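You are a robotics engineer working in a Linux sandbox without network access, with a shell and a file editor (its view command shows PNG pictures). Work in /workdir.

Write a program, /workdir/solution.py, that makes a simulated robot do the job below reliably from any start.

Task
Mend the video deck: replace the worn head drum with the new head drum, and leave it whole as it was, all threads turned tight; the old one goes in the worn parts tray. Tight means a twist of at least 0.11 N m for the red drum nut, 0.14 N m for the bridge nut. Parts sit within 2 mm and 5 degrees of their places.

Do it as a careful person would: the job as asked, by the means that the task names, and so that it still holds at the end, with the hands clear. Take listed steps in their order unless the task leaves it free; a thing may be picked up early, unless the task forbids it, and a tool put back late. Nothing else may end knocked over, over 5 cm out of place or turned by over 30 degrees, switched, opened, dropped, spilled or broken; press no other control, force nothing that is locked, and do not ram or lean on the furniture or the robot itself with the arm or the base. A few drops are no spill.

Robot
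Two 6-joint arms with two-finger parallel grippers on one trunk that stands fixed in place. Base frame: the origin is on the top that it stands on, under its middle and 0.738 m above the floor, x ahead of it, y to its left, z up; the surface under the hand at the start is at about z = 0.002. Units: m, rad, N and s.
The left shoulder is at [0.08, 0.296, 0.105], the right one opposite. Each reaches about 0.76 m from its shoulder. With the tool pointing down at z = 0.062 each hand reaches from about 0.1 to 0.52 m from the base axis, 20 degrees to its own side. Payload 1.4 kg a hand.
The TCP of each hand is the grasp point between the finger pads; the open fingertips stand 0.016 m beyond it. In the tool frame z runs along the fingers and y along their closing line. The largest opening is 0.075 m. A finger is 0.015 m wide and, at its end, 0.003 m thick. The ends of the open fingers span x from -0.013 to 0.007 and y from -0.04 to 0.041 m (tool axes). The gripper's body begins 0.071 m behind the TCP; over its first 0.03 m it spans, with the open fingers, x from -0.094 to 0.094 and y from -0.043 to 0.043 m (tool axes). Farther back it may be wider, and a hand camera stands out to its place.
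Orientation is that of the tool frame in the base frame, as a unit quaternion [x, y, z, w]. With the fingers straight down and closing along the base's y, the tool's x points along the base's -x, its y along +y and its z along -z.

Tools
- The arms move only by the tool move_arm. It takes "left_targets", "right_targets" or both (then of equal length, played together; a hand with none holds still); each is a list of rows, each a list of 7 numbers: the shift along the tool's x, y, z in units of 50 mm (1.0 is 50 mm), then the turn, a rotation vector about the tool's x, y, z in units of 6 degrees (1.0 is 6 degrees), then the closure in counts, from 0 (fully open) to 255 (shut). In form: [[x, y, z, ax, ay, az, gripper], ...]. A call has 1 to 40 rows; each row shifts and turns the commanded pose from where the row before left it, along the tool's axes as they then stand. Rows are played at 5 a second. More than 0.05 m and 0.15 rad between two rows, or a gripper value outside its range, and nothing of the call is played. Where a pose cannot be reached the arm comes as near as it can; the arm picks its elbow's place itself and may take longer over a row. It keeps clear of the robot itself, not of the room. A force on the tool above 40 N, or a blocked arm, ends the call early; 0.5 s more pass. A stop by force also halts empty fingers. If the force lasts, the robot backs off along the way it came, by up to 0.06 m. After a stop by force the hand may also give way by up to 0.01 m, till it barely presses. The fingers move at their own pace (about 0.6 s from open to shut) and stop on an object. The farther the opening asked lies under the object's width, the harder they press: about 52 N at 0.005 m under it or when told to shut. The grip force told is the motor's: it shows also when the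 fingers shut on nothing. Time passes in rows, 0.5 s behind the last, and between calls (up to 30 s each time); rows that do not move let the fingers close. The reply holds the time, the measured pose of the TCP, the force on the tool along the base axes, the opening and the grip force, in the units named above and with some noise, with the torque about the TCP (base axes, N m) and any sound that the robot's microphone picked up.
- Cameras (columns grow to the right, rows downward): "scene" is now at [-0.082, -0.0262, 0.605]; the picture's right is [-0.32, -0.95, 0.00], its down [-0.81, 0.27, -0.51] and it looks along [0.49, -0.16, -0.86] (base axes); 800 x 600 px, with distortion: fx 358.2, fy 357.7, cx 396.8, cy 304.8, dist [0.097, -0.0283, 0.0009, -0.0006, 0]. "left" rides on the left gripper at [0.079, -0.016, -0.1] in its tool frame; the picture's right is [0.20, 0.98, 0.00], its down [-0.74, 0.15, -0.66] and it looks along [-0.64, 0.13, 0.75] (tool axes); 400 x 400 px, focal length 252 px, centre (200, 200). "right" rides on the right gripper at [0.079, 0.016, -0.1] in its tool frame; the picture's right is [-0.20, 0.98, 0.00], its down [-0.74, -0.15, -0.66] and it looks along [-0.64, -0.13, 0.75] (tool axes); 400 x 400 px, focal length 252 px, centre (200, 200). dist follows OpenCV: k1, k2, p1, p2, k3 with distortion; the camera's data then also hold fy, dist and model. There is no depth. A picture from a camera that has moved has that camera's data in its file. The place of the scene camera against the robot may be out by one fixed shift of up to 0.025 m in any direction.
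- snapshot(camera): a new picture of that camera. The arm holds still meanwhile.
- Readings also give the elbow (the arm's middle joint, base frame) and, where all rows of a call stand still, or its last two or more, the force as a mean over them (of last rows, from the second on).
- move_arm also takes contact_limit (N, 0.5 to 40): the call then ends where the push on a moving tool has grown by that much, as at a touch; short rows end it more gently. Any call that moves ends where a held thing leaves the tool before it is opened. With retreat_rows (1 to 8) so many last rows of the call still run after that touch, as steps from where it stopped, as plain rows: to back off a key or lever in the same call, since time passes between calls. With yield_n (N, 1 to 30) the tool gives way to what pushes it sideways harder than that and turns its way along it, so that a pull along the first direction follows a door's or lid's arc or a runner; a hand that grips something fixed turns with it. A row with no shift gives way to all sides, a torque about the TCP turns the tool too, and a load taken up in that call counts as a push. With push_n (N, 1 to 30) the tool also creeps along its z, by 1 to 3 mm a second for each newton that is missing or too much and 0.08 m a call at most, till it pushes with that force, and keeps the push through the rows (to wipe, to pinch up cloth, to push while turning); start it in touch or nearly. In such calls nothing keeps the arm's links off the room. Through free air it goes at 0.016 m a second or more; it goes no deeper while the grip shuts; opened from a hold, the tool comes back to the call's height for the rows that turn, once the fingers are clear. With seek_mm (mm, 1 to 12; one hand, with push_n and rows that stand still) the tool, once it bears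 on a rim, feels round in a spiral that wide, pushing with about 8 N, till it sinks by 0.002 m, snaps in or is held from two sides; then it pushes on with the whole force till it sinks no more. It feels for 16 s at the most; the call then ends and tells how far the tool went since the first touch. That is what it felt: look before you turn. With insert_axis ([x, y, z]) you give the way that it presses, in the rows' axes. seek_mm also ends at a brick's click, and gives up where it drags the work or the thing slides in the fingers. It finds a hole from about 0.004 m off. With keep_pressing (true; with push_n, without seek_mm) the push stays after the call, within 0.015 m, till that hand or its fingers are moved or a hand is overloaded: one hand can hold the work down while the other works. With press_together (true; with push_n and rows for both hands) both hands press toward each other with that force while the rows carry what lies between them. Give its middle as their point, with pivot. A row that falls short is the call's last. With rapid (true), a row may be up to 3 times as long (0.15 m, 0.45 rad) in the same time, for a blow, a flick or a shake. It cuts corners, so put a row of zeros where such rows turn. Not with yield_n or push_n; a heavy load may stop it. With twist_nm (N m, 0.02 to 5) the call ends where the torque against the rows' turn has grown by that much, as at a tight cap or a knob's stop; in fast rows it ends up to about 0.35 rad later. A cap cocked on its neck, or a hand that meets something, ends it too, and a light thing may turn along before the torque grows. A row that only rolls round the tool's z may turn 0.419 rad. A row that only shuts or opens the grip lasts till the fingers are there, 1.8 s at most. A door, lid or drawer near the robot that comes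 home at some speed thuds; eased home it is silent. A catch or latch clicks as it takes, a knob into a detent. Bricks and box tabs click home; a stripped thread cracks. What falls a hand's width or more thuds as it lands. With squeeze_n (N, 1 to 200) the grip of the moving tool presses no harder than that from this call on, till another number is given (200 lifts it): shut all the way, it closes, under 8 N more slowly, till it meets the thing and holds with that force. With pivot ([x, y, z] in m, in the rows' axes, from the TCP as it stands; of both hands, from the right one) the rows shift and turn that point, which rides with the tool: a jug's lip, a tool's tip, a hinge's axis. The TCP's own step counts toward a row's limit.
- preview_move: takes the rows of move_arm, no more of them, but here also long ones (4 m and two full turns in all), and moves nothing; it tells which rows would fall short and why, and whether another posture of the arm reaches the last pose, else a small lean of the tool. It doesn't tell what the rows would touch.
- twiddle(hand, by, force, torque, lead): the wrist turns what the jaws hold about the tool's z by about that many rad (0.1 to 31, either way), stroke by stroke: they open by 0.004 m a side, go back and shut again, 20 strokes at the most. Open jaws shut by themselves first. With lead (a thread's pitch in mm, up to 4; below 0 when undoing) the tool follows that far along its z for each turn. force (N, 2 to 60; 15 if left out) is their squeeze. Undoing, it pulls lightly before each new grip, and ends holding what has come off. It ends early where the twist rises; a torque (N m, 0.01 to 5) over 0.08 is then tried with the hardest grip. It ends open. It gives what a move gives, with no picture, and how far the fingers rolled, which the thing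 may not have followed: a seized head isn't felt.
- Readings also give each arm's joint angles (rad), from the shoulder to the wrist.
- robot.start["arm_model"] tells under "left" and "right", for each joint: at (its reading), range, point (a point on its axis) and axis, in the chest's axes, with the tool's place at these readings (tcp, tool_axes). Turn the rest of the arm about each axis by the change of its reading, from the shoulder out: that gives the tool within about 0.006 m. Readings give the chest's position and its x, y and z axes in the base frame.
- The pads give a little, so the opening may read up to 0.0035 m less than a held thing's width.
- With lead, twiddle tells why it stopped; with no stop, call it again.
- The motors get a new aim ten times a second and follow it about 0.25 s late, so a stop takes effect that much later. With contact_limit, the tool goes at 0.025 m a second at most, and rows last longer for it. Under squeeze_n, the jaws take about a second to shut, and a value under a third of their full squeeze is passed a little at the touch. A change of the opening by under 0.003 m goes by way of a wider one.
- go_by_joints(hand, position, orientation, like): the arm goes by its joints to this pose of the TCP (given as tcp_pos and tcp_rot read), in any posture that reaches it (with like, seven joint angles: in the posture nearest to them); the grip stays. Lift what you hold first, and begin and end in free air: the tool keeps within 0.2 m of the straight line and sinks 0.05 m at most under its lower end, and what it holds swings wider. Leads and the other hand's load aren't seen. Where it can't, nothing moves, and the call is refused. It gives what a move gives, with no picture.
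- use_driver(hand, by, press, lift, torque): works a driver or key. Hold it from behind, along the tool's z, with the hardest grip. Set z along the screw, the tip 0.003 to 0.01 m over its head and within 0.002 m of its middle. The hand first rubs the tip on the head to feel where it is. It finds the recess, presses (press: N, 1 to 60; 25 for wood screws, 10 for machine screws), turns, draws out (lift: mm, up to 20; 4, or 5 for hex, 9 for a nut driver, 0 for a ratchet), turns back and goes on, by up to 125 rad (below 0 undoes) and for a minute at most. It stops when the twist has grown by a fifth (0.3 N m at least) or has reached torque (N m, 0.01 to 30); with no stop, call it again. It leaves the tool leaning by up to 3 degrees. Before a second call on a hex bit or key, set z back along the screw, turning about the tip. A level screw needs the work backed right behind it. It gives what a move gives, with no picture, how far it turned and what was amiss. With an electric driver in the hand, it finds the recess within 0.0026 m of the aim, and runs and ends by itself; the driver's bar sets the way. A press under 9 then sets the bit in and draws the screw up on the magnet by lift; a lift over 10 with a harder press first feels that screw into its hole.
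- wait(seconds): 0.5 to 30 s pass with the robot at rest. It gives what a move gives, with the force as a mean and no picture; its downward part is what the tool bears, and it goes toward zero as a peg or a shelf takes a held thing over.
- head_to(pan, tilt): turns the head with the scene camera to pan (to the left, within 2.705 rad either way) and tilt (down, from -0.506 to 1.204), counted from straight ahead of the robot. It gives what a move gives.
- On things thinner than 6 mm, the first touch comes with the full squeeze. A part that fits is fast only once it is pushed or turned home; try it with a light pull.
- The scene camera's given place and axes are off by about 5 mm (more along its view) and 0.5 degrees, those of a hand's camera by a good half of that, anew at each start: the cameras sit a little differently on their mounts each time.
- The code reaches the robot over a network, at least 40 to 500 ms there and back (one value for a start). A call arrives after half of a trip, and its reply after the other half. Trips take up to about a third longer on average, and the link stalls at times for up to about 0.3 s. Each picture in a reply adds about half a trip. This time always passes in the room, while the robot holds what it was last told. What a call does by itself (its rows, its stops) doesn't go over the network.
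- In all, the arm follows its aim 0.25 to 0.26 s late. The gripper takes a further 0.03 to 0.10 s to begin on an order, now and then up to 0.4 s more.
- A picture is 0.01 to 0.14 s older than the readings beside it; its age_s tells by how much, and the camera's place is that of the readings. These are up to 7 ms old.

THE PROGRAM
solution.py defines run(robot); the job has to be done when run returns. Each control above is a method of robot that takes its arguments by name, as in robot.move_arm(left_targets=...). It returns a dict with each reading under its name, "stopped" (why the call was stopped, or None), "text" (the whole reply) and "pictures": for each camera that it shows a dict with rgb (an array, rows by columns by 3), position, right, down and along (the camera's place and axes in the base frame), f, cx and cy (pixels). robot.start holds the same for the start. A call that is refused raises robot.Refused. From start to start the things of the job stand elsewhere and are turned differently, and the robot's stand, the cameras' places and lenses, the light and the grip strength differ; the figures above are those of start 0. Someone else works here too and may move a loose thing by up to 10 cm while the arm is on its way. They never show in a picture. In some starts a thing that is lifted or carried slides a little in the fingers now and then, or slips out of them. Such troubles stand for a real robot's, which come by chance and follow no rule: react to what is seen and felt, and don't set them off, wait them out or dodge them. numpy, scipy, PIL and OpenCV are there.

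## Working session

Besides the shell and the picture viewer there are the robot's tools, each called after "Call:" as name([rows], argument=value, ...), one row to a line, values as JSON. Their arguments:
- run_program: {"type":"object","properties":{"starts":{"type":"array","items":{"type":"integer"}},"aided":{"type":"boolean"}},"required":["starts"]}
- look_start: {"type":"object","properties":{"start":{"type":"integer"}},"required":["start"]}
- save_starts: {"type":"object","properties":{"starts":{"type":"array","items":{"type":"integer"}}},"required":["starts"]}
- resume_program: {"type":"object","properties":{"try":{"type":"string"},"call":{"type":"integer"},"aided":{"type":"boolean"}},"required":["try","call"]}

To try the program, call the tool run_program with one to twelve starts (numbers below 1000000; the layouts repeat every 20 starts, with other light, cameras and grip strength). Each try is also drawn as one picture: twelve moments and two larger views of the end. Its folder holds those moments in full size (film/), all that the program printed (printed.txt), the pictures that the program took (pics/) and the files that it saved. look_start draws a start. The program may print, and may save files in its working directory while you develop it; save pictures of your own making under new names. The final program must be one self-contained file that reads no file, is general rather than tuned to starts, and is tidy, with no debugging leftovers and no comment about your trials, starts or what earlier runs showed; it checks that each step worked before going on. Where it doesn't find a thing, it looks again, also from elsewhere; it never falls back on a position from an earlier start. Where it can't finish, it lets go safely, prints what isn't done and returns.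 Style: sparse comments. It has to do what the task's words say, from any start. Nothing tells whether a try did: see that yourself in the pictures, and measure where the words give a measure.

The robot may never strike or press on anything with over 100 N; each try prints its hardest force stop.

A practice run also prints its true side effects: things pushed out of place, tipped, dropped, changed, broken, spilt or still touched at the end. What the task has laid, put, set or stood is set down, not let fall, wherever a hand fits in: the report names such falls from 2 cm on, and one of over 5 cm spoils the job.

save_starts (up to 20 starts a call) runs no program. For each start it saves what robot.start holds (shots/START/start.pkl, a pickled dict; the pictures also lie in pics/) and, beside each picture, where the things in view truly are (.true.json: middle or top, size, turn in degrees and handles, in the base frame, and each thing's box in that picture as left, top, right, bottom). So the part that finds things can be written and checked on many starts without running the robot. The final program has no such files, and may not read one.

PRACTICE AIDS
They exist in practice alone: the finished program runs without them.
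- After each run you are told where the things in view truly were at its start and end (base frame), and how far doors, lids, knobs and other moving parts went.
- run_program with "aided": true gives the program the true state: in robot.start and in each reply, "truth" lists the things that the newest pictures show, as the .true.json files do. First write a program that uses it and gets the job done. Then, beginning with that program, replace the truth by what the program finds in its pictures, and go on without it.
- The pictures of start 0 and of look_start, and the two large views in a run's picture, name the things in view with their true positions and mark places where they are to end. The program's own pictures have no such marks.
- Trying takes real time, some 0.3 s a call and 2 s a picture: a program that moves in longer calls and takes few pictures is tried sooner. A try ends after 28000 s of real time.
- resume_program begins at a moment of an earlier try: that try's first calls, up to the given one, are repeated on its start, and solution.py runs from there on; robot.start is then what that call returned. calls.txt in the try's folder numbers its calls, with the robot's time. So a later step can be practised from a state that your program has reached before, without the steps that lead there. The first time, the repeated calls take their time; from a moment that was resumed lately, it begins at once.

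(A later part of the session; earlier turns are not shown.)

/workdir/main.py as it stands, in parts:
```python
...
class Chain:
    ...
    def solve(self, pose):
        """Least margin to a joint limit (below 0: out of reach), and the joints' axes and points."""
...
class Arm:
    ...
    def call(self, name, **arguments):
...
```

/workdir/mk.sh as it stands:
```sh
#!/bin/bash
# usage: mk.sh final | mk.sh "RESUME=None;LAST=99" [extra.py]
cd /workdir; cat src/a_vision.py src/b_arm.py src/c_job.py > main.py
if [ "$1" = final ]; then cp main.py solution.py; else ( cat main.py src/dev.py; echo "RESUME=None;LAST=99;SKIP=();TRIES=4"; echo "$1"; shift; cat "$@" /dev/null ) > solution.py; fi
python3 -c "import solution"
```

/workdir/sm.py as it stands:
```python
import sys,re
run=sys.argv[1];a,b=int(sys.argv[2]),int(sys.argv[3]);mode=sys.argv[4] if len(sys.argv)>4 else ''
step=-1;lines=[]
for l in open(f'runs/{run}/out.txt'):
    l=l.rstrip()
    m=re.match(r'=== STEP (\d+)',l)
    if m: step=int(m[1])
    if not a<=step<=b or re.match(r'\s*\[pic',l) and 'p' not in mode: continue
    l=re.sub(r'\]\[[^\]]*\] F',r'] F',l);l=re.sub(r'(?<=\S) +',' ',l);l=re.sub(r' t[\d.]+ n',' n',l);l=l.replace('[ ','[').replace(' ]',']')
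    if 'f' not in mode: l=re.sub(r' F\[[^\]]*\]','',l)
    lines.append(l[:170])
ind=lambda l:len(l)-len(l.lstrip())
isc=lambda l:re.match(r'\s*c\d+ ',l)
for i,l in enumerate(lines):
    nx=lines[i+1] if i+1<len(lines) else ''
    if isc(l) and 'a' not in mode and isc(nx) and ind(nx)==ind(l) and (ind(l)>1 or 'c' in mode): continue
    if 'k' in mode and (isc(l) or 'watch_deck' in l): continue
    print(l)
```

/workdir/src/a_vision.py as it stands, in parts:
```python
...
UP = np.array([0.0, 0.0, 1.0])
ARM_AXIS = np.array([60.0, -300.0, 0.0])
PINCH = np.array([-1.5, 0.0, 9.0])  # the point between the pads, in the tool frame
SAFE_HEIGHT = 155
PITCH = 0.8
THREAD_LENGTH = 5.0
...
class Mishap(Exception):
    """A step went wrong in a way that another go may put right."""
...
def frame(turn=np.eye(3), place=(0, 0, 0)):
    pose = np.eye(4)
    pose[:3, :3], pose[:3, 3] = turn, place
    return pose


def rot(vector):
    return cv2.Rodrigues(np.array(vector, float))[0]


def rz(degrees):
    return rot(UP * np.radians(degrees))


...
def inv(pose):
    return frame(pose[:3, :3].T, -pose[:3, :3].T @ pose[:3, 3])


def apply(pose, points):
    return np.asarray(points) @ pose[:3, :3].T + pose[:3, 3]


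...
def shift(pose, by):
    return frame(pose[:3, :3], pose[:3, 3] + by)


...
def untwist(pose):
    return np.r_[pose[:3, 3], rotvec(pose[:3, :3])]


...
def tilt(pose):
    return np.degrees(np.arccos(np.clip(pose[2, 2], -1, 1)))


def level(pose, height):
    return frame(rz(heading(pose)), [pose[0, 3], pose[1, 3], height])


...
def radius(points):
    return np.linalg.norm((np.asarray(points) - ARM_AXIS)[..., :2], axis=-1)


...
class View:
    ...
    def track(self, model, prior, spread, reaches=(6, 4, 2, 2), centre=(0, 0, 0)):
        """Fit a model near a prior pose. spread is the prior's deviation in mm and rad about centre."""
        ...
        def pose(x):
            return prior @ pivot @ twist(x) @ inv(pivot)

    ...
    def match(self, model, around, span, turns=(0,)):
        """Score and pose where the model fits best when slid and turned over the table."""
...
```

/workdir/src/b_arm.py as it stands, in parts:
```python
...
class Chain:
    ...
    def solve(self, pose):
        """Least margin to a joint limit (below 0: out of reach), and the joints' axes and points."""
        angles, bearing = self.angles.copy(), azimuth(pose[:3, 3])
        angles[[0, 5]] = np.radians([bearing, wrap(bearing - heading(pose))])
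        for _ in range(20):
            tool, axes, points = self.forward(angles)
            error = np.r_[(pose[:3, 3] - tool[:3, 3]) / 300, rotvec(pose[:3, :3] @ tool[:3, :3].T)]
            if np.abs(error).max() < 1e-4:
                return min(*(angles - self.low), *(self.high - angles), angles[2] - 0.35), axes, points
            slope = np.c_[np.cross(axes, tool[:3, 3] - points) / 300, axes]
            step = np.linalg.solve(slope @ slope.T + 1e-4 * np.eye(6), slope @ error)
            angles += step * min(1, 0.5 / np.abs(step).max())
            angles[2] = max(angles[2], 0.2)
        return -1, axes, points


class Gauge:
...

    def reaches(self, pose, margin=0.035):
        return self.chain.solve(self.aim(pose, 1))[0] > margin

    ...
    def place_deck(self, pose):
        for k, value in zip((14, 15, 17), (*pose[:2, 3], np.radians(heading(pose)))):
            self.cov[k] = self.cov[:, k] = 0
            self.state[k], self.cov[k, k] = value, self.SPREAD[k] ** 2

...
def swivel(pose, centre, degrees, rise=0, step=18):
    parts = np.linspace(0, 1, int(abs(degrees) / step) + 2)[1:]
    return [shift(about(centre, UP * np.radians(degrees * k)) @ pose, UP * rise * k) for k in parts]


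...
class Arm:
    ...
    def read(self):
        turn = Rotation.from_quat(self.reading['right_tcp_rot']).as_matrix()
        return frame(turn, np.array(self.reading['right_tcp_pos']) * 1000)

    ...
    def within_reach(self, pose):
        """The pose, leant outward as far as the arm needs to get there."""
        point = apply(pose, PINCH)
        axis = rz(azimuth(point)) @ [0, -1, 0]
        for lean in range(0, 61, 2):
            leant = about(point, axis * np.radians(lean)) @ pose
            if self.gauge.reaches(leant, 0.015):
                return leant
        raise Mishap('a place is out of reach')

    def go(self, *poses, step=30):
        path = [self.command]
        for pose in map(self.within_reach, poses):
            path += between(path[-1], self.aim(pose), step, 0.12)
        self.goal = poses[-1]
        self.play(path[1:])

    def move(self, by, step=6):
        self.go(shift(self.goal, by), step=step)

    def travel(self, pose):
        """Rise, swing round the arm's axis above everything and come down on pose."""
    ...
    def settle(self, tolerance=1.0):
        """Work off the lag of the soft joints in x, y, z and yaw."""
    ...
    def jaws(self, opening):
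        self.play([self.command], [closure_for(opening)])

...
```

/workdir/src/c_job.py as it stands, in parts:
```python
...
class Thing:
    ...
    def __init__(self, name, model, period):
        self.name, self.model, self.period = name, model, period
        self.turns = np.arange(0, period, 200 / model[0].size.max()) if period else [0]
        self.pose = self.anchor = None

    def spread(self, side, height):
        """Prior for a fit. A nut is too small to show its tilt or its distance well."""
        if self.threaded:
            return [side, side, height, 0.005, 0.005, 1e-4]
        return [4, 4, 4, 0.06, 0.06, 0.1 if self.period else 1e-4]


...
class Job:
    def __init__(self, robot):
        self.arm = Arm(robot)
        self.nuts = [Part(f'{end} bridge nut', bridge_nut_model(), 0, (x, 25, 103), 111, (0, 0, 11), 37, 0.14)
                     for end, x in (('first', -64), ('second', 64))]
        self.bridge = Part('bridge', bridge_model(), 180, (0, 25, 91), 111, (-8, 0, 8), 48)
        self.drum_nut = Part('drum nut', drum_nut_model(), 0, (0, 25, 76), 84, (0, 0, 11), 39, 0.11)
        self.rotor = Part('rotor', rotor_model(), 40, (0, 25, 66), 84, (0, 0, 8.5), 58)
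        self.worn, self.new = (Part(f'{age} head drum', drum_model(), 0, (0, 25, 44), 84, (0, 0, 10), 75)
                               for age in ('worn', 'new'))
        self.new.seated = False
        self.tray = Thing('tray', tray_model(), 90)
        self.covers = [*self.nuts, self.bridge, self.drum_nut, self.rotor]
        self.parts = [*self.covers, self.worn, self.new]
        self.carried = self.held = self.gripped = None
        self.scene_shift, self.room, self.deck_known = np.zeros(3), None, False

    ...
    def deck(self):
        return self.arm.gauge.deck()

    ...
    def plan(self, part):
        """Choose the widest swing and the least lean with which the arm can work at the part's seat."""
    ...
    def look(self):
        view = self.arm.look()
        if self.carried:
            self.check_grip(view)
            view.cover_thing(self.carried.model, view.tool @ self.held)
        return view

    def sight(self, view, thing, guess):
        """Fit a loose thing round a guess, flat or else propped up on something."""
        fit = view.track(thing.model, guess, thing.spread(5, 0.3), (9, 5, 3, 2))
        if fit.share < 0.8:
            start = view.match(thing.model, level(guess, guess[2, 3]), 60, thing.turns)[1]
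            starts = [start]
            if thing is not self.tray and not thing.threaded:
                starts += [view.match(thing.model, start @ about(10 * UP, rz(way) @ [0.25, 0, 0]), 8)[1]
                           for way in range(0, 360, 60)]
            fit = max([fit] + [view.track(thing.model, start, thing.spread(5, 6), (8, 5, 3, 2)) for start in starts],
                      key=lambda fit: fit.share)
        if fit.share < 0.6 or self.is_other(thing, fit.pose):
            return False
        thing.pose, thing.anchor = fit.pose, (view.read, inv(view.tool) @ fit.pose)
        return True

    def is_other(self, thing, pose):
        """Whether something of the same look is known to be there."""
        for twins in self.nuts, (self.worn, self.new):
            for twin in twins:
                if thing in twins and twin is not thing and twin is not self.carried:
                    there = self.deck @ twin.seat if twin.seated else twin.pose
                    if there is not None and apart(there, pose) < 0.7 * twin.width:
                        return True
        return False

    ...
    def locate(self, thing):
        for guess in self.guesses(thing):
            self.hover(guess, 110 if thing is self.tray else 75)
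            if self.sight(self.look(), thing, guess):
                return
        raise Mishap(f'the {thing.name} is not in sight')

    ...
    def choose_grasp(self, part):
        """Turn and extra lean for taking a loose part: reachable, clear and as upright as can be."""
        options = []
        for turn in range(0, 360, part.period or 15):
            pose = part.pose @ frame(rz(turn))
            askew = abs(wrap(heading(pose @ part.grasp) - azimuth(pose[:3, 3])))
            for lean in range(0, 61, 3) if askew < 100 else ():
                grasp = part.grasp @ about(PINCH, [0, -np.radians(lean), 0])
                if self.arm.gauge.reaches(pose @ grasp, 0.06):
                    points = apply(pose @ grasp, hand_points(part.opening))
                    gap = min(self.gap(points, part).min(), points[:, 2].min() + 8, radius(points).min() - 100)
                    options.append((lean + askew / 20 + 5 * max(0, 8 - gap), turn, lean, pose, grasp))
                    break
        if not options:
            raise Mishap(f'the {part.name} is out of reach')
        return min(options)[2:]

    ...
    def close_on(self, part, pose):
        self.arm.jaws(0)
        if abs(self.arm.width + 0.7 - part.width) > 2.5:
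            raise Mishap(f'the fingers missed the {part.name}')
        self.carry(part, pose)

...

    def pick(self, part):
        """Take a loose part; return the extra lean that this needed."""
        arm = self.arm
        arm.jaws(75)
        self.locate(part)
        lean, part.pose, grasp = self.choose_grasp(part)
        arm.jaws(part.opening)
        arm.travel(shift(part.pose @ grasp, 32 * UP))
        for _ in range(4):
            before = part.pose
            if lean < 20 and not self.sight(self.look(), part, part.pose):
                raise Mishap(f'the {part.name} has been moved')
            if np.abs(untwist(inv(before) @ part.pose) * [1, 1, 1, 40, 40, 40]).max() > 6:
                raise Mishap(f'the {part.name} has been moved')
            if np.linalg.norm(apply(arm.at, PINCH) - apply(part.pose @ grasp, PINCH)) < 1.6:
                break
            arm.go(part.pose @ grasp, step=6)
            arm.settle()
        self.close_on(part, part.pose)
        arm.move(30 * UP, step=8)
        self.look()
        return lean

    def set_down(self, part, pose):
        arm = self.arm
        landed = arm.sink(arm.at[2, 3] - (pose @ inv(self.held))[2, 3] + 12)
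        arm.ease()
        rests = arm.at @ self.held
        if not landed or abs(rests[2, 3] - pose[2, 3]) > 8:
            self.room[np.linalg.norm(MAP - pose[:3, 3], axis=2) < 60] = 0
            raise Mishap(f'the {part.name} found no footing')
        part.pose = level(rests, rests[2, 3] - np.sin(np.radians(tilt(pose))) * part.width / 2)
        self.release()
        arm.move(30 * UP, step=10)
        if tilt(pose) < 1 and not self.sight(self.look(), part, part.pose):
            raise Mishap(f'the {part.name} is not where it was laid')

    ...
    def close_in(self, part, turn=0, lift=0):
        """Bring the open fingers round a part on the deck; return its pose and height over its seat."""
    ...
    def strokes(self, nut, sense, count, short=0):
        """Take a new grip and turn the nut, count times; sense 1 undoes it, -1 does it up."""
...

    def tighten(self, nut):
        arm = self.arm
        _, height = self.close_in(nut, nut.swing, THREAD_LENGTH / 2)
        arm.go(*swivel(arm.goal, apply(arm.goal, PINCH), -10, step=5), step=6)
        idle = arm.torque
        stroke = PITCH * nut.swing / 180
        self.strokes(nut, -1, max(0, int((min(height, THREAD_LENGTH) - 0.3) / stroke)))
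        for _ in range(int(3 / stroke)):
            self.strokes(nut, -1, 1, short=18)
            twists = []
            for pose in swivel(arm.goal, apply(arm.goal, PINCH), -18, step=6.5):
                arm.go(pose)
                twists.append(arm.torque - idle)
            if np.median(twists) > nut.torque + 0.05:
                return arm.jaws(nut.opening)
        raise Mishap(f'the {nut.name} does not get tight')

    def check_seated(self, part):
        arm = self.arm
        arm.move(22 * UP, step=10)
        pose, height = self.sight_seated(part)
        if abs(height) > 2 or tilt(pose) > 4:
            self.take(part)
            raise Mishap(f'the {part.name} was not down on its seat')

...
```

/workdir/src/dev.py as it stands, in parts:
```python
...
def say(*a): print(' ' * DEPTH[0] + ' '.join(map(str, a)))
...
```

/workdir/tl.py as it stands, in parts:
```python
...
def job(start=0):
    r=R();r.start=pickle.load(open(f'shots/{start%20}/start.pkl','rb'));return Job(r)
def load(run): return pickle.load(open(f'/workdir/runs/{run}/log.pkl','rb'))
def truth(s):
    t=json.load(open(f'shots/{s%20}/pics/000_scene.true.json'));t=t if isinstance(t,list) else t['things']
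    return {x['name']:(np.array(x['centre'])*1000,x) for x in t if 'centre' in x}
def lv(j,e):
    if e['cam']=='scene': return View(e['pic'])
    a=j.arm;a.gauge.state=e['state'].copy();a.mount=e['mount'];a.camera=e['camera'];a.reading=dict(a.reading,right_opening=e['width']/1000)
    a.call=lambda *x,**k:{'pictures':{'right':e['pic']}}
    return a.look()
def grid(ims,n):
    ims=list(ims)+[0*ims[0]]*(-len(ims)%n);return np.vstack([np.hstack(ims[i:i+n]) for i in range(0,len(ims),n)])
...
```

```bash
cd /workdir; python3 - <<'E'
def sub(p,*pairs):
    s=open(p).read()
    for a,b in pairs:
        assert s.count(a)==1,(a,s.count(a))
        s=s.replace(a,b)
    open(p,'w').write(s)
open('ed.py','w').write('''def sub(p,*pairs):
    p='/workdir/src/'+p;s=open(p).read()
    for a,b in pairs:
        assert s.count(a)==1,(a,s.count(a))
        s=s.replace(a,b)
    open(p,'w').write(s)
def span(p,a,b,new):
    p='/workdir/src/'+p;s=open(p).read();assert s.count(a)==1,a
    i=s.index(a);k=s.index(b,i+1);open(p,'w').write(s[:i]+new+s[k:])
''')
from ed import *
sub('a_vision.py',("PINCH = np.array([-1.5, 0.0, 9.0])","PINCH = np.array([-3.0, 0.0, 9.0])"))
sub('b_arm.py',("angles[2] - 0.35), axes","angles[2] - 0.56), axes"),("margin=0.035","margin=0.05"),("reaches(leant, 0.015)","reaches(leant, 0.04)"))
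sub('c_job.py',("reaches(pose @ grasp, 0.06)","reaches(pose @ grasp, 0.08)"))
span('c_job.py',"    def sight(self","    def is_other(",'''    def sight(self, view, thing, guess):
        """Fit a loose thing round a guess, flat or else propped up on something."""
        fit = view.track(thing.model, guess, thing.spread(5, 0.3), (9, 5, 3, 2))
        if fit.share < 0.8:
            starts = [view.match(thing.model, guess, 20)[1]]
            for stance in thing.stances:
                starts.append(view.match(thing.model, level(guess, 0) @ stance, 60, thing.turns)[1])
            fit = max([fit] + [view.track(thing.model, start, thing.spread(5, 6), (8, 5, 3, 2)) for start in starts],
                      key=lambda fit: fit.share)
        if fit.share < 0.6 or self.is_other(thing, fit.pose):
            return False
        thing.pose, thing.anchor = fit.pose, (view.read, inv(view.tool) @ fit.pose)
        return True

''')
sub('c_job.py',("""        self.pose = self.anchor = None
""","""        self.stances = [frame(place=UP * height) for height in (0, 10)]
        self.pose = self.anchor = None
"""),("""        self.new.seated = False
""","""        self.new.seated = False
        for part in self.rotor, self.worn, self.new:
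            part.stances += [frame(rot(rz(way) @ [0.25, 0, 0]), 8 * UP) for way in range(0, 360, 60)]
"""))
span('c_job.py',"    def pick(self","    def set_down(",'''    def strays(self, part):
        """Look at a loose part again; return how far it is from where it was thought to be."""
        before = part.pose
        if not self.sight(self.look(), part, before):
            raise Mishap(f'the {part.name} has been moved')
        return np.abs(untwist(inv(before) @ part.pose) * [1, 1, 1, 40, 40, 40]).max()

    def pick(self, part):
        """Take a loose part; return the extra lean that this needed."""
        arm = self.arm
        arm.jaws(75)
        self.locate(part)
        for _ in range(4):
            lean, part.pose, grasp = self.choose_grasp(part)
            arm.jaws(part.opening)
            arm.travel(shift(part.pose @ grasp, 32 * UP))
            if lean > 20 or self.strays(part) < 6:
                break
        else:
            raise Mishap(f'the {part.name} does not lie still')
        for _ in range(3):
            arm.go(part.pose @ grasp, step=6)
            arm.settle()
            if lean <= 20 and self.strays(part) > 9:
                raise Mishap(f'the {part.name} has been moved')
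            if np.linalg.norm(apply(arm.at, PINCH) - apply(part.pose @ grasp, PINCH)) < 1.8:
                break
        self.close_on(part, part.pose)
        arm.move(30 * UP, step=8)
        self.look()
        return lean

''')
span('c_job.py',"    def tighten(self","    def check_seated(",'''    def turn_in(self, degrees):
        """Turn the hand the way that a nut is done up; return the twist against it."""
        arm = self.arm
        arm.go(*swivel(arm.goal, apply(arm.goal, PINCH), -degrees, step=6.5))
        return arm.torque

    def tighten(self, nut):
        """Run the nut down, then feel for its seat in short turns, as slipping fingers soon roll off it."""
        _, height = self.close_in(nut, nut.swing, THREAD_LENGTH / 2)
        idle = np.mean([self.turn_in(4) for _ in range(3)])
        stroke = PITCH * nut.swing / 180
        self.strokes(nut, -1, max(0, int((min(height, THREAD_LENGTH) - 0.7) / stroke)))
        for _ in range(int(3.5 / stroke)):
            left, twists = 2 * nut.swing - 20, []
            self.strokes(nut, -1, 1, short=left)
            twist = self.arm.torque - idle
            while left > 0 and len(twists) < 6:
                degrees = min(left, 4 if twist > 0.08 else 25)
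                left, twist = left - degrees, self.turn_in(degrees) - idle
                twists = twists + [twist] if twist > 0.08 else []
                if len(twists) > 2 and np.median(twists) > nut.torque + 0.03:
                    return self.arm.jaws(nut.opening)
        raise Mishap(f'the {nut.name} does not get tight')

''')
E
./mk.sh "TRIES=4"; cat > t8.py <<'E'
from tl import *
for s in range(20):
    j=job(s);T=truth(s);d=T['video deck']
    j.arm.gauge.place_deck(frame(rz(d[1]['yaw']),d[0]))
    for p in j.parts[:6]: j.plan(p)
    print(s,[(p.swing,p.lean) for p in j.parts[:6]],round(radius((j.deck@j.nuts[1].seat)[:3,3])))
j=job(1);L=load('017_start1')
for k in (55,57,59):
    t=time.time();print(j.sight(lv(j,L[k]),j.new,frame(Rotation.from_euler('xyz',[4.6,-17,-1],degrees=True).as_matrix(),[537.7,-392.4,14.2])),j.new.pose[:3,3],tilt(j.new.pose),time.time()-t)
E
OMP_NUM_THREADS=1 python3 t8.py
```

```text
0 [(60, 0), (60, 3), (0, 0), (60, 0), (0, 0), (0, 0)] 366
1 [(60, 3), (60, 6), (0, 0), (60, 0), (0, 0), (0, 0)] 401
2 [(60, 0), (60, 6), (0, 0), (60, 0), (0, 0), (0, 0)] 391
3 [(60, 0), (60, 12), (0, 0), (60, 0), (0, 0), (0, 0)] 421
4 [(60, 3), (60, 12), (0, 3), (60, 0), (0, 0), (0, 0)] 420
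5 [(60, 3), (60, 9), (0, 0), (60, 0), (0, 0), (0, 0)] 412
6 [(60, 0), (60, 6), (0, 0), (60, 0), (0, 0), (0, 0)] 391
7 [(60, 6), (60, 9), (0, 0), (60, 3), (0, 0), (0, 0)] 409
8 [(60, 6), (60, 9), (0, 0), (60, 0), (0, 0), (0, 0)] 405
9 [(60, 0), (60, 3), (0, 0), (60, 0), (0, 0), (0, 0)] 357
10 [(60, 0), (60, 0), (0, 0), (60, 0), (0, 0), (0, 0)] 334
11 [(60, 3), (60, 9), (0, 0), (60, 0), (0, 0), (0, 0)] 414
12 [(60, 0), (60, 3), (0, 0), (60, 0), (0, 0), (0, 0)] 363
13 [(60, 0), (60, 3), (0, 0), (60, 0), (0, 0), (0, 0)] 354
14 [(60, 0), (60, 15), (0, 3), (60, 0), (0, 0), (0, 0)] 439
15 [(60, 0), (60, 12), (0, 0), (60, 0), (0, 0), (0, 0)] 424
16 [(60, 0), (60, 3), (0, 0), (60, 0), (0, 0), (0, 0)] 376
17 [(60, 0), (60, 9), (0, 0), (60, 0), (0, 0), (0, 0)] 408
18 [(60, 0), (60, 6), (0, 0), (60, 0), (0, 0), (0, 0)] 393
19 [(60, 3), (60, 15), (0, 6), (60, 3), (0, 0), (0, 0)] 435
True [ 516.16 -387.36   -3.47] 14.551712922474136 0.43127942085266113
False [ 516.16 -387.36   -3.47] 14.551712922474136 0.367750883102417
True [ 519.61 -388.07   -1.5 ] 15.16618359810846 0.3784139156341553
```

```bash
cd /workdir; cat > t9.py <<'E'
from tl import *
j=job(1);L=load('017_start1');print(L[55]['state'][:8]*57.3,L[55]['state'][8:])
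ims=[]
for k in [i for i,e in enumerate(L[:16]) if e['cam']=='right'][-4:]+[54,55,56,57,58,59]:
    v=lv(j,L[k]);best=None
    for g in ([537.7,-392.4,14.2],[517,-388,-2],[510,-385,-5]):
        s=v.match(j.new.model,frame(Rotation.from_euler('xyz',[4.6,-16,-1],degrees=True).as_matrix(),g),20)[1]
        f=v.track(j.new.model,s,[20,20,20,.1,.1,1e-4],(9,5,3,2,2))
        if best is None or f.share>best.share:best=f
    m,ax,pt=j.arm.gauge.chain.solve(v.read)
    print(k,round(best.share,2),best.pose[:3,3],best.pose[:3,2],'read',v.read[:3,3],v.read[:3,2],'true',v.tool[:3,3],round(m,2),pt[2],L[k]['pic'].get('age_s'))
E
OMP_NUM_THREADS=1 python3 t9.py
```

```text
[ 0.02  0.23  0.3   3.6   0.71  1.84 -0.03  0.34] [  -0.27   -0.2    -0.32    0.01    0.      0.    394.39 -250.79    0.53   -1.04]
11 0.95 [ 534.27 -391.44   12.5 ] [-0.28 -0.08  0.96] read [ 487.08 -357.98  223.28] [ 0.42 -0.04 -0.91] true [ 471.38 -356.62  218.47] 0.11 [ 211.12 -321.17  333.19] 0.034
12 0.73 [ 533.8  -393.76   11.41] [-0.29 -0.07  0.96] read [ 434.92 -513.43  222.68] [ 0.37 -0.19 -0.91] true [ 420.86 -506.32  218.07] 0.09 [ 195.19 -377.56  331.26] 0.048
13 0.95 [ 531.82 -391.94   10.17] [-0.28 -0.08  0.96] read [ 272.07 -411.63  221.05] [ 0.2  -0.08 -0.98] true [ 257.68 -404.92  219.05] 0.03 [  58.51 -299.18  368.01] 0.044
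14 0.92 [ 531.39 -388.56   11.24] [-0.3  -0.09  0.95] read [ 530.2  -391.31  125.77] [ 0.15 -0.01 -0.99] true [ 512.32 -390.99  123.01] 0.1 [ 258.47 -320.2   298.5 ] 0.04
54 0.97 [ 537.72 -392.46   14.29] [-0.3  -0.07  0.95] read [ 549.7  -390.33   85.86] [ 0.26 -0.03 -0.96] true [ 533.65 -388.02   83.19] 0.01 [ 291.17 -343.42  257.81] 0.032
55 0.93 [ 516.43 -387.55   -3.84] [-0.24 -0.09  0.97] read [ 548.59 -396.68   59.75] [ 0.35  0.08 -0.93] true [ 532.24 -393.29   55.43] 0.4 [ 263.96 -351.7   287.77] 0.042
56 0.85 [ 530.71 -388.72   10.81] [-0.28 -0.09  0.95] read [ 551.26 -392.32  125.28] [ 0.2  -0.01 -0.98] true [ 533.84 -392.14  120.75] 0.11 [ 269.66 -320.99  287.46] 0.027
57 0.92 [ 508.4  -385.06   -7.26] [-0.22 -0.1   0.97] read [ 536.29 -390.61   57.66] [ 0.32  0.1  -0.94] true [ 519.91 -387.23   53.85] 0.47 [ 257.54 -349.94  294.46] 0.026
58 0.98 [ 532.36 -390.02    8.88] [-0.27 -0.08  0.96] read [ 544.31 -390.1    79.2 ] [ 0.23 -0.03 -0.97] true [ 528.22 -387.76   77.03] 0.03 [ 291.25 -343.79  257.61] 0.023
59 0.92 [ 519.86 -388.23   -1.8 ] [-0.25 -0.09  0.96] read [ 546.84 -394.82   67.24] [ 0.36  0.07 -0.93] true [ 530.49 -391.5    62.63] 0.42 [ 258.77 -349.53  293.39] 0.049
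```

```bash
cd /workdir; cat > e13.py <<'E'
_strays=Job.strays
def strays(self,part):
    if part is self.new:
        keep_=part.pose,part.anchor
        for k in range(3):
            self.sight(self.look(),part,part.pose);r=self.arm.call('wait',seconds=1);say('joints',r['right_joint angles'],r['right_ft_force'],r['right_tcp_pos'])
        part.pose,part.anchor=keep_
    return _strays(self,part)
Job.strays=strays
E
./mk.sh "TRIES=4" e13.py
```

```text
(no output)
```

Call:
run_program(starts=[1,4,5,6])

```text
start 1: the program ran to its end; ended at 1610 s after 695 calls; force stops 0; side effects: none; picture: runs/018_start1/film.png
truly, at the start (base frame, m): video deck middle [0.407, -0.25, 0.056], turned -60.0 degrees; new head drum middle [0.542, -0.39, 0.022], turned -114.0 degrees; drum rotor middle [0.429, -0.237, 0.071], turned -60.0 degrees; earth bridge middle [0.429, -0.237, 0.097], turned -60.0 degrees; red drum nut middle [0.429, -0.237, 0.083], turned -60.0 degrees; bridge nut middle [0.397, -0.182, 0.11], turned -60.0 degrees; bridge nut middle [0.461, -0.293, 0.11], turned -60.0 degrees; worn head drum middle [0.429, -0.237, 0.055], turned -60.0 degrees; worn parts tray top [0.266, -0.004, 0.006], turned -64.0 degrees; drum pad middle [0.588, -0.391, 0.007], turned -74.0 degrees; worn parts tray middle [0.266, -0.004, 0.017], turned -64.0 degrees; video deck leaflet middle [0.557, 0.052, 0.135], turned -49.0 degrees
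truly, at the end (base frame, m): video deck middle [0.408, -0.25, 0.056], turned -60.0 degrees; new head drum middle [0.43, -0.237, 0.055], turned -160.0 degrees; drum rotor middle [0.43, -0.237, 0.071], turned -99.0 degrees; earth bridge middle [0.43, -0.237, 0.097], turned -60.0 degrees; bridge nut middle [0.397, -0.182, 0.11], turned 42.0 degrees; bridge nut middle [0.462, -0.293, 0.11], turned -27.0 degrees; worn head drum middle [0.267, -0.002, 0.017], turned 31.0 degrees; worn parts tray top [0.266, -0.004, 0.006], turned -64.0 degrees; worn parts tray middle [0.266, -0.004, 0.017], turned -64.0 degrees; video deck leaflet middle [0.557, 0.052, 0.135], turned -49.0 degrees
all steps done
mishaps: ['the rotor does not go on call 392']

start 4: the program ran to its end; ended at 1248 s after 695 calls; force stops 0; side effects: none; picture: runs/018_start4/film.png
truly, at the start (base frame, m): video deck middle [0.42, -0.255, 0.056], turned -51.0 degrees; new head drum middle [0.498, -0.531, 0.013], turned -160.0 degrees; drum rotor middle [0.439, -0.239, 0.071], turned -51.0 degrees; earth bridge middle [0.439, -0.239, 0.097], turned -51.0 degrees; red drum nut middle [0.439, -0.239, 0.083], turned -51.0 degrees; bridge nut middle [0.399, -0.189, 0.11], turned -51.0 degrees; bridge nut middle [0.479, -0.289, 0.11], turned -51.0 degrees; worn head drum middle [0.439, -0.239, 0.055], turned -51.0 degrees; worn parts tray top [0.289, 0.007, 0.006], turned -28.0 degrees; drum pad middle [0.552, -0.413, 0.007], turned -45.0 degrees; worn parts tray middle [0.289, 0.007, 0.017], turned -28.0 degrees; video deck leaflet middle [0.671, -0.142, 0.135], turned -48.0 degrees
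truly, at the end (base frame, m): video deck middle [0.42, -0.255, 0.056], turned -51.0 degrees; new head drum middle [0.439, -0.239, 0.055], turned 89.0 degrees; drum rotor middle [0.439, -0.239, 0.071], turned -159.0 degrees; earth bridge middle [0.439, -0.24, 0.097], turned -51.0 degrees; bridge nut middle [0.399, -0.189, 0.11], turned 50.0 degrees; bridge nut middle [0.479, -0.289, 0.11], turned 84.0 degrees; worn head drum middle [0.289, 0.009, 0.017], turned 62.0 degrees; worn parts tray top [0.289, 0.007, 0.006], turned -27.0 degrees; worn parts tray middle [0.289, 0.007, 0.017], turned -27.0 degrees
all steps done
mishaps: []

start 5: the program ran to its end; ended at 1692 s after 884 calls; force stops 0; side effects: deck nut is still touched; picture: runs/018_start5/film.png
truly, at the start (base frame, m): video deck middle [0.412, -0.239, 0.056], turned -52.0 degrees; new head drum middle [0.658, -0.338, 0.013], turned 59.0 degrees; drum rotor middle [0.432, -0.224, 0.071], turned -52.0 degrees; earth bridge middle [0.432, -0.224, 0.097], turned -52.0 degrees; red drum nut middle [0.432, -0.224, 0.083], turned -52.0 degrees; bridge nut middle [0.393, -0.173, 0.11], turned -52.0 degrees; bridge nut middle [0.471, -0.275, 0.11], turned -52.0 degrees; worn head drum middle [0.432, -0.224, 0.055], turned -52.0 degrees; worn parts tray top [0.2, -0.088, 0.006], turned -15.0 degrees; drum pad middle [0.552, -0.413, 0.007], turned -45.0 degrees; video deck leaflet middle [0.563, -0.037, 0.135], turned -42.0 degrees; worn parts tray middle [0.2, -0.088, 0.017], turned -15.0 degrees
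truly, at the end (base frame, m): video deck middle [0.411, -0.24, 0.056], turned -53.0 degrees; new head drum middle [0.431, -0.224, 0.055], turned 67.0 degrees; drum rotor middle [0.43, -0.225, 0.071], turned 152.0 degrees; earth bridge middle [0.431, -0.225, 0.097], turned -53.0 degrees; red drum nut middle [0.431, -0.225, 0.083], turned 54.0 degrees; bridge nut middle [0.392, -0.172, 0.131], turned 94.0 degrees; bridge nut middle [0.469, -0.276, 0.11], turned -15.0 degrees; worn head drum middle [0.198, -0.09, 0.017], turned 74.0 degrees; worn parts tray top [0.2, -0.088, 0.006], turned -15.0 degrees; video deck leaflet middle [0.563, -0.037, 0.135], turned -42.0 degrees; worn parts tray middle [0.2, -0.088, 0.017], turned -15.0 degrees; drum pad middle [0.552, -0.413, 0.007], turned -45.0 degrees
GAVE UP in fit the first bridge nut the deck is not where it was
mishaps: ['the fingers missed the new head drum call 265', 'the drum nut lies askew in the fingers call 544', 'the deck is not where it was call 816', 'the deck is not where it was call 840', 'the deck is not where it was call 864', 'the deck is not where it was call 884']

start 6: the program ran to its end; ended at 1508 s after 644 calls; force stops 0; side effects: none; picture: runs/018_start6/film.png
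truly, at the start (base frame, m): video deck middle [0.385, -0.245, 0.056], turned -41.0 degrees; new head drum middle [0.537, -0.407, 0.019], turned 132.0 degrees; drum rotor middle [0.402, -0.226, 0.071], turned -41.0 degrees; earth bridge middle [0.402, -0.226, 0.097], turned -41.0 degrees; red drum nut middle [0.402, -0.226, 0.083], turned -41.0 degrees; bridge nut middle [0.353, -0.184, 0.11], turned -41.0 degrees; bridge nut middle [0.45, -0.268, 0.11], turned -41.0 degrees; worn head drum middle [0.402, -0.226, 0.055], turned -41.0 degrees; worn parts tray top [0.216, -0.06, 0.006], turned -35.0 degrees; drum pad middle [0.57, -0.352, 0.007], turned -42.0 degrees; worn parts tray middle [0.216, -0.06, 0.017], turned -35.0 degrees; video deck leaflet middle [0.508, 0.021, 0.135], turned -53.0 degrees
truly, at the end (base frame, m): video deck middle [0.385, -0.245, 0.056], turned -41.0 degrees; new head drum middle [0.401, -0.226, 0.055], turned 60.0 degrees; drum rotor middle [0.401, -0.226, 0.071], turned -1.0 degrees; earth bridge middle [0.401, -0.227, 0.097], turned -41.0 degrees; bridge nut middle [0.353, -0.184, 0.11], turned 71.0 degrees; bridge nut middle [0.45, -0.268, 0.11], turned 80.0 degrees; worn head drum middle [0.214, -0.059, 0.017], turned 62.0 degrees; worn parts tray top [0.216, -0.06, 0.006], turned -35.0 degrees; video deck leaflet middle [0.508, 0.021, 0.135], turned -53.0 degrees; worn parts tray middle [0.216, -0.06, 0.017], turned -35.0 degrees
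all steps done
mishaps: ['the arm stopped: stopped in row 8 (right hand): the held thing left the tool; the commanded pose is now the measured one call 318']
```

```bash
cd /workdir; python3 sm.py 018_start1 7 7 pc | head -34; echo; python3 sm.py 018_start6 7 7 pc | grep -v "^ *\[pic" | head -24;  python3 sm.py 018_start5 12 12 pc | grep -v "^  *c[0-9]" | awk '/^insert/,0' | head -40
```

```text
=== STEP 7 fit the new head drum call 260 t 730.0 real 1120
pick new head drum
 c261 n1 deck[-288.8 6. 45.3] h26.0 l0.4 lag[1.5 1. -2.2] Mz0.01 w75.0
 locate new head drum
  c262 n32 deck[189.1 47.2 73.9] h-11.1 l10.0 lag[-0.3 -1. -0.4] Mz-0.04 w75.0
  [pic 55 call 263]
  sight new head drum True [0.95, 0.46, 0.5, 0.48, 0.34, 0.36, 0.38, 0.81, 0.96] guess [531. -389.4 10.4] -> [535.7 -392.7 13.7] [4.6 -16.8 -0.8]
 choose_grasp 0 [527.4 -393.4 31.1] [171.1 15. 163.7]
 c265 n11 deck[193.7 47.8 52.5] h-14.3 l17.4 lag[0.8 -0.6 -2.] Mz0.01 w75.0
 [pic 56 call 266]
 sight new head drum True [0.95] guess [535.7 -392.7 13.7] -> [532.7 -392.2 12.2] [9. -15.5 -16.4]
 joints [-0.253, 0.764, 0.0, 1.012, 1.025, 1.407, 0.002] [5.0, -0.4, 1.6] [0.544, -0.3967, 0.0652]
 [pic 57 call 268]
 sight new head drum True [0.93] guess [532.7 -392.2 12.2] -> [532.7 -392.2 12.1] [9. -15.5 -16.4]
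 joints [-0.253, 0.764, 0.0, 1.012, 1.025, 1.407, 0.002] [4.8, -1.7, 2.1] [0.544, -0.3969, 0.0652]
 [pic 58 call 270]
 sight new head drum True [0.93] guess [532.7 -392.2 12.1] -> [532.7 -392.2 12.2] [8.9 -15.4 -16.4]
 joints [-0.253, 0.764, 0.0, 1.012, 1.025, 1.407, 0.002] [4.4, -1.1, 0.6] [0.5439, -0.3969, 0.0651]
 [pic 59 call 272]
 sight new head drum True [0.94] guess [535.7 -392.7 13.7] -> [532.7 -392.1 12.2] [8.9 -15.4 -16.4]
 c279 n1 deck[192.1 45.9 22.4] h-13.9 l17.8 lag[1.2 -0.8 3.1] Mz-0.02 w75.0
 [pic 60 call 280]
 sight new head drum True [0.91] guess [532.7 -392.1 12.2] -> [532.3 -391.6 11.5] [8.9 -15.8 -16.4]
 joints [-0.251, 0.745, 0.0, 1.164, 0.88, 1.407, -0.002] [0.9, -0.4, 0.5] [0.542, -0.3962, 0.0355]
 [pic 61 call 282]
 sight new head drum True [0.91] guess [532.3 -391.6 11.5] -> [532.2 -391.5 11.5] [8.9 -15.7 -16.4]
 joints [-0.251, 0.745, 0.0, 1.164, 0.88, 1.407, -0.002] [-0.1, 0.3, 1.7] [0.542, -0.3962, 0.0354]
 [pic 62 call 284]
 sight new head drum True [0.93] guess [532.2 -391.5 11.5] -> [532.2 -391.5 11.6] [9. -15.7 -16.4]
 joints [-0.251, 0.745, 0.0, 1.166, 0.88, 1.407, -0.002] [2.0, 0.3, 0.9] [0.5419, -0.3962, 0.0353]
 [pic 63 call 286]
 sight new head drum True [0.92] guess [532.7 -392.1 12.2] -> [532.2 -391.5 11.6] [8.9 -15.7 -16.4]
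 c293 n1 deck[189.7 44.2 18.3] h-14.1 l17.8 lag[-0.6 -1. -1.8] Mz0.02 w75.0
 [pic 64 call 294]

=== STEP 7 fit the new head drum call 252 t 679.6 real 981
pick new head drum
 c253 n1 deck[-254.8 32. 46.2] h54.6 l1.9 lag[0.3 -0.1 -3.1] Mz-0.01 w74.7
 locate new head drum
  c254 n29 deck[195.1 -33.4 112.4] h77.6 l4.5 lag[1.4 0.2 3.] Mz-0.02 w74.7
  sight new head drum True [0.81] guess [532.4 -402. 7.4] -> [532.3 -403.9 7.7] [7.6 -6.4 -0.3]
 choose_grasp 0 [527.6 -407.8 26.] [176.6 9.3 -150.1]
 c257 n15 deck[221.5 -23.2 50.] h30.4 l11.0 lag[-0.1 0.1 0.9] Mz0.04 w74.7
 sight new head drum True [0.96] guess [532.3 -403.9 7.7] -> [533.6 -403.6 9.1] [2.5 -10.9 29.8]
 joints [-0.215, 0.962, 0.0, 0.658, 1.375, 1.426, -0.761] [-1.8, 0.2, -0.7] [0.5352, -0.4102, 0.0584]
 sight new head drum True [0.98] guess [533.6 -403.6 9.1] -> [533.6 -403.6 9.1] [2.6 -10.9 29.8]
 joints [-0.215, 0.962, 0.0, 0.658, 1.375, 1.426, -0.761] [-1.2, 0.3, -1.3] [0.5353, -0.4102, 0.0585]
 sight new head drum True [0.96] guess [533.6 -403.6 9.1] -> [533.5 -403.6 9.2] [2.6 -10.9 29.8]
 joints [-0.216, 0.962, 0.0, 0.658, 1.375, 1.426, -0.761] [-2.0, -0.2, -0.5] [0.5353, -0.4102, 0.0585]
 sight new head drum True [0.96] guess [532.3 -403.9 7.7] -> [533.4 -403.5 9.2] [2.6 -10.8 29.8]
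 c265 n6 deck[222.6 -22.3 18.9] h30.4 l10.9 lag[0.4 -0.3 0.4] Mz-0.01 w74.7
 sight new head drum True [0.96] guess [533.4 -403.5 9.2] -> [533.3 -403.8 9.1] [2.6 -11.2 29.8]
 joints [-0.218, 0.962, 0.0, 0.789, 1.257, 1.422, -0.759] [3.2, -0.9, 1.0] [0.5363, -0.4108, 0.0263]
 sight new head drum True [0.95] guess [533.3 -403.8 9.1] -> [533.2 -403.7 9.1] [2.6 -11.1 29.8]
 joints [-0.218, 0.962, 0.0, 0.789, 1.257, 1.422, -0.759] [2.5, -1.2, 0.4] [0.5363, -0.4109, 0.0263]
 sight new head drum True [0.96] guess [533.2 -403.7 9.1] -> [533.2 -403.7 9.2] [2.6 -11.1 29.8]
 joints [-0.218, 0.962, 0.0, 0.791, 1.257, 1.422, -0.759] [3.6, -0.5, 0.5] [0.5362, -0.4109, 0.0263]
 sight new head drum True [0.96] guess [533.4 -403.5 9.2] -> [533.1 -403.6 9.1] [2.7 -11.1 29.8]
 c273 n1 deck[222.5 -21.8 20.7] h30.4 l11.0 lag[0.7 0.1 2.2] Mz-0.01 w60.5
insert first bridge nut
 align first bridge nut 11
  [pic 140 call 809]
  check_grip True [0.71, 0.4, 0.57, 0.71, 0.93, 0.41] [-0.5 0.1 17.2] [164.6 -5.1 -106.4]
  watch_deck [0.81, 0.8] deck [424.8 -243.6 0.7] -53.46 res [-0.8 0.6 0.4] 0.03
  [pic 141 call 816]
  check_grip True [0.71, 0.4, 0.54, 0.71, 0.9, 0.52] [-1.2 -0. 18.] [164.6 -5.1 -106.4]
   !! MISHAP the deck is not where it was call 816
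recover
 draw_off first bridge nut
 find_deck
  overview
   [pic 142 call 822]
  [pic 143 call 824]
  check_grip True [0.46, 0.46, 0.9, 0.22, 0.3, 0.11, 0.93] [-3.7 0.1 18.9] [174.2 -2.3 -107.]
  watch_deck [0.91] deck [424.4 -243.5 0.7] -53.49 res 0.00
  [pic 144 call 826]
  check_grip True [0.86] [-3.7 0. 19.2] [174.1 -2.3 -107.]
  watch_deck [0.88] deck [424.6 -244.1 0.7] -53.57 res 0.00
  [pic 145 call 828]
  check_grip True [0.72, 0.52, 0.67, 0.9, 0.9, 0.52] [-2.3 -0.1 19.] [164.6 -5.1 -106.4]
  watch_deck [0.95] deck [424.7 -244.2 0.8] -53.61 res 0.00
  [pic 146 call 830]
  check_grip True [0.71, 0.31, 0.37, 0.76, 0.79, 0.52] [-1.4 -0.1 18.3] [164.6 -5.1 -106.4]
  watch_deck [0.92] deck [424.5 -244.3 0.8] -53.61 res 0.00
  [pic 147 call 832]
  check_grip True [0.71, 0.4, 0.6, 0.86, 0.93, 0.57] [-1.1 0.1 17.6] [164.6 -5.1 -106.4]
  watch_deck [0.86] deck [424.6 -244.2 0.9] -53.62 res 0.00
  [pic 148 call 834]
  check_grip True [0.72, 0.47, 0.57, 1.0, 0.9, 0.62] [-5.4 -0.5 21.2] [174.1 -2.3 -107.]
  watch_deck [0.83] deck [424.6 -244.2 0.9] -53.62 res 0.00
  plan first bridge nut 19 60 6
  plan second bridge nut 3 60 15
  plan bridge -54 0 6
  plan drum nut 10 60 3
  plan rotor -54 0 0
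  plan worn head drum -54 0 0
  plan new head drum -54 0 0
insert first bridge nut
 align first bridge nut 11
```

```bash
cd /workdir; python3 sm.py 018_start5 12 12 pa | awk '/^recover/{exit} 1' | cut -c1-150; cat > pv.py <<'E'
from tl import *
import sys
run=sys.argv[1];s=int(run.split('start')[1]);j=job(s);L=load(run);ims=[]
for k in map(int,sys.argv[2:]):
    im=np.ascontiguousarray(L[k]['pic']['rgb'][...,::-1]).copy()
    if im.shape[0]!=400: im=cv2.resize(im[:,100:700],(400,400))
    cv2.putText(im,str(k),(5,390),0,.7,(0,255,255),2);ims.append(im)
cv2.imwrite('v/a.png',grid(ims,min(4,len(ims))))
E
python3 pv.py 018_start5 134 135 136 137 138 139 140 141
```

```text
=== STEP 12 fit the first bridge nut call 794 t 1493.9 real 2840
pick first bridge nut
 c795 n1 deck[63.6 24.3 134.2] h-2.2 l15.5 lag[-1. 0.6 0.8] Mz0.01 w74.7
 locate first bridge nut
  c796 n10 deck[45.2 -131.3 77.8] h-11.4 l0.7 lag[-0.8 0. 3.3] Mz-0.02 w74.7
  [pic 135 call 797]
  sight first bridge nut True [0.96] guess [347.7 -358.2 4.] -> [347.5 -358.4 4.] [-0. 0. -23.2]
 choose_grasp 0 [343.6 -357.7 23.6] [-180. 6. 169.7]
 c798 n1 deck[44.1 -131.3 75.5] h-11.4 l0.4 lag[-1.5 0.9 1.] Mz-0.01 w39.0
 c799 n9 deck[47.3 -130.3 49.7] h-10.3 l6.5 lag[1.5 -0.9 3.2] Mz-0.02 w36.6
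 [pic 136 call 800]
 sight first bridge nut True [1.0] guess [347.5 -358.4 4.] -> [347.9 -358.6 4.] [-0. 0. -83.2]
 c801 n6 deck[47.9 -130.9 17.7] h-10.4 l6.5 lag[1. -1.6 3.2] Mz-0.02 w36.6
 c802 n1 deck[46.2 -130.9 14.] h-10.2 l6.4 lag[0.8 -1.6 2.4] Mz0.0 w36.6
 [pic 137 call 803]
 sight first bridge nut True [0.96] guess [347.9 -358.6 4.] -> [348.4 -357.8 3.9] [-0. 0. -83.2]
 c804 n1 deck[45.2 -131.4 13.] h-10.4 l6.2 lag[-0.2 -1.1 1.5] Mz0.04 w20.7
  [pic 138 call 805]
 carry first bridge nut [0.93] [-3.7 0. 18.8] [174.2 -2.3 -107.]
 c806 n4 deck[45. -132.3 38.9] h-10.5 l5.7 lag[-1.1 -1.4 -2.4] Mz-0.01 w20.7
 [pic 139 call 807]
 check_grip True [0.86] [-3.7 -0. 18.7] [174.2 -2.3 -107.]
insert first bridge nut
 c808 n27 deck[-61.5 22.5 137.2] h78.9 l6.2 lag[-0.1 -1.7 1.3] Mz-0.03 w20.7
 align first bridge nut 11
  [pic 140 call 809]
  check_grip True [0.71, 0.4, 0.57, 0.71, 0.93, 0.41] [-0.5 0.1 17.2] [164.6 -5.1 -106.4]
  watch_deck [0.81, 0.8] deck [424.8 -243.6 0.7] -53.46 res [-0.8 0.6 0.4] 0.03
  c810 n2 deck[-65.5 25.3 122.5] h79.5 l15.7 lag[0.2 0.7 -0.3] Mz-0.03 w20.7
  c811 n1 deck[-64.5 24.5 121.4] h79.5 l15.4 lag[0.3 0.2 -1.7] Mz-0.06 w20.7
  c812 n1 deck[-64.7 24.6 122.1] h79.5 l15.5 lag[0.3 -0.1 -2.4] Mz0.0 w20.7
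  c813 n1 deck[-64.8 24. 122.5] h79.5 l15.5 lag[-0.2 -0.7 -2.7] Mz-0.01 w20.7
  c814 n1 deck[-66.3 25. 123.] h79.3 l15.7 lag[-0.7 0.6 -2.6] Mz0.02 w20.7
  c815 n1 deck[-64.7 24.6 123.4] h79.1 l15.7 lag[-0.6 0.2 -2.1] Mz0.01 w20.7
  [pic 141 call 816]
  check_grip True [0.71, 0.4, 0.54, 0.71, 0.9, 0.52] [-1.2 -0. 18.] [164.6 -5.1 -106.4]
   !! MISHAP the deck is not where it was call 816
```

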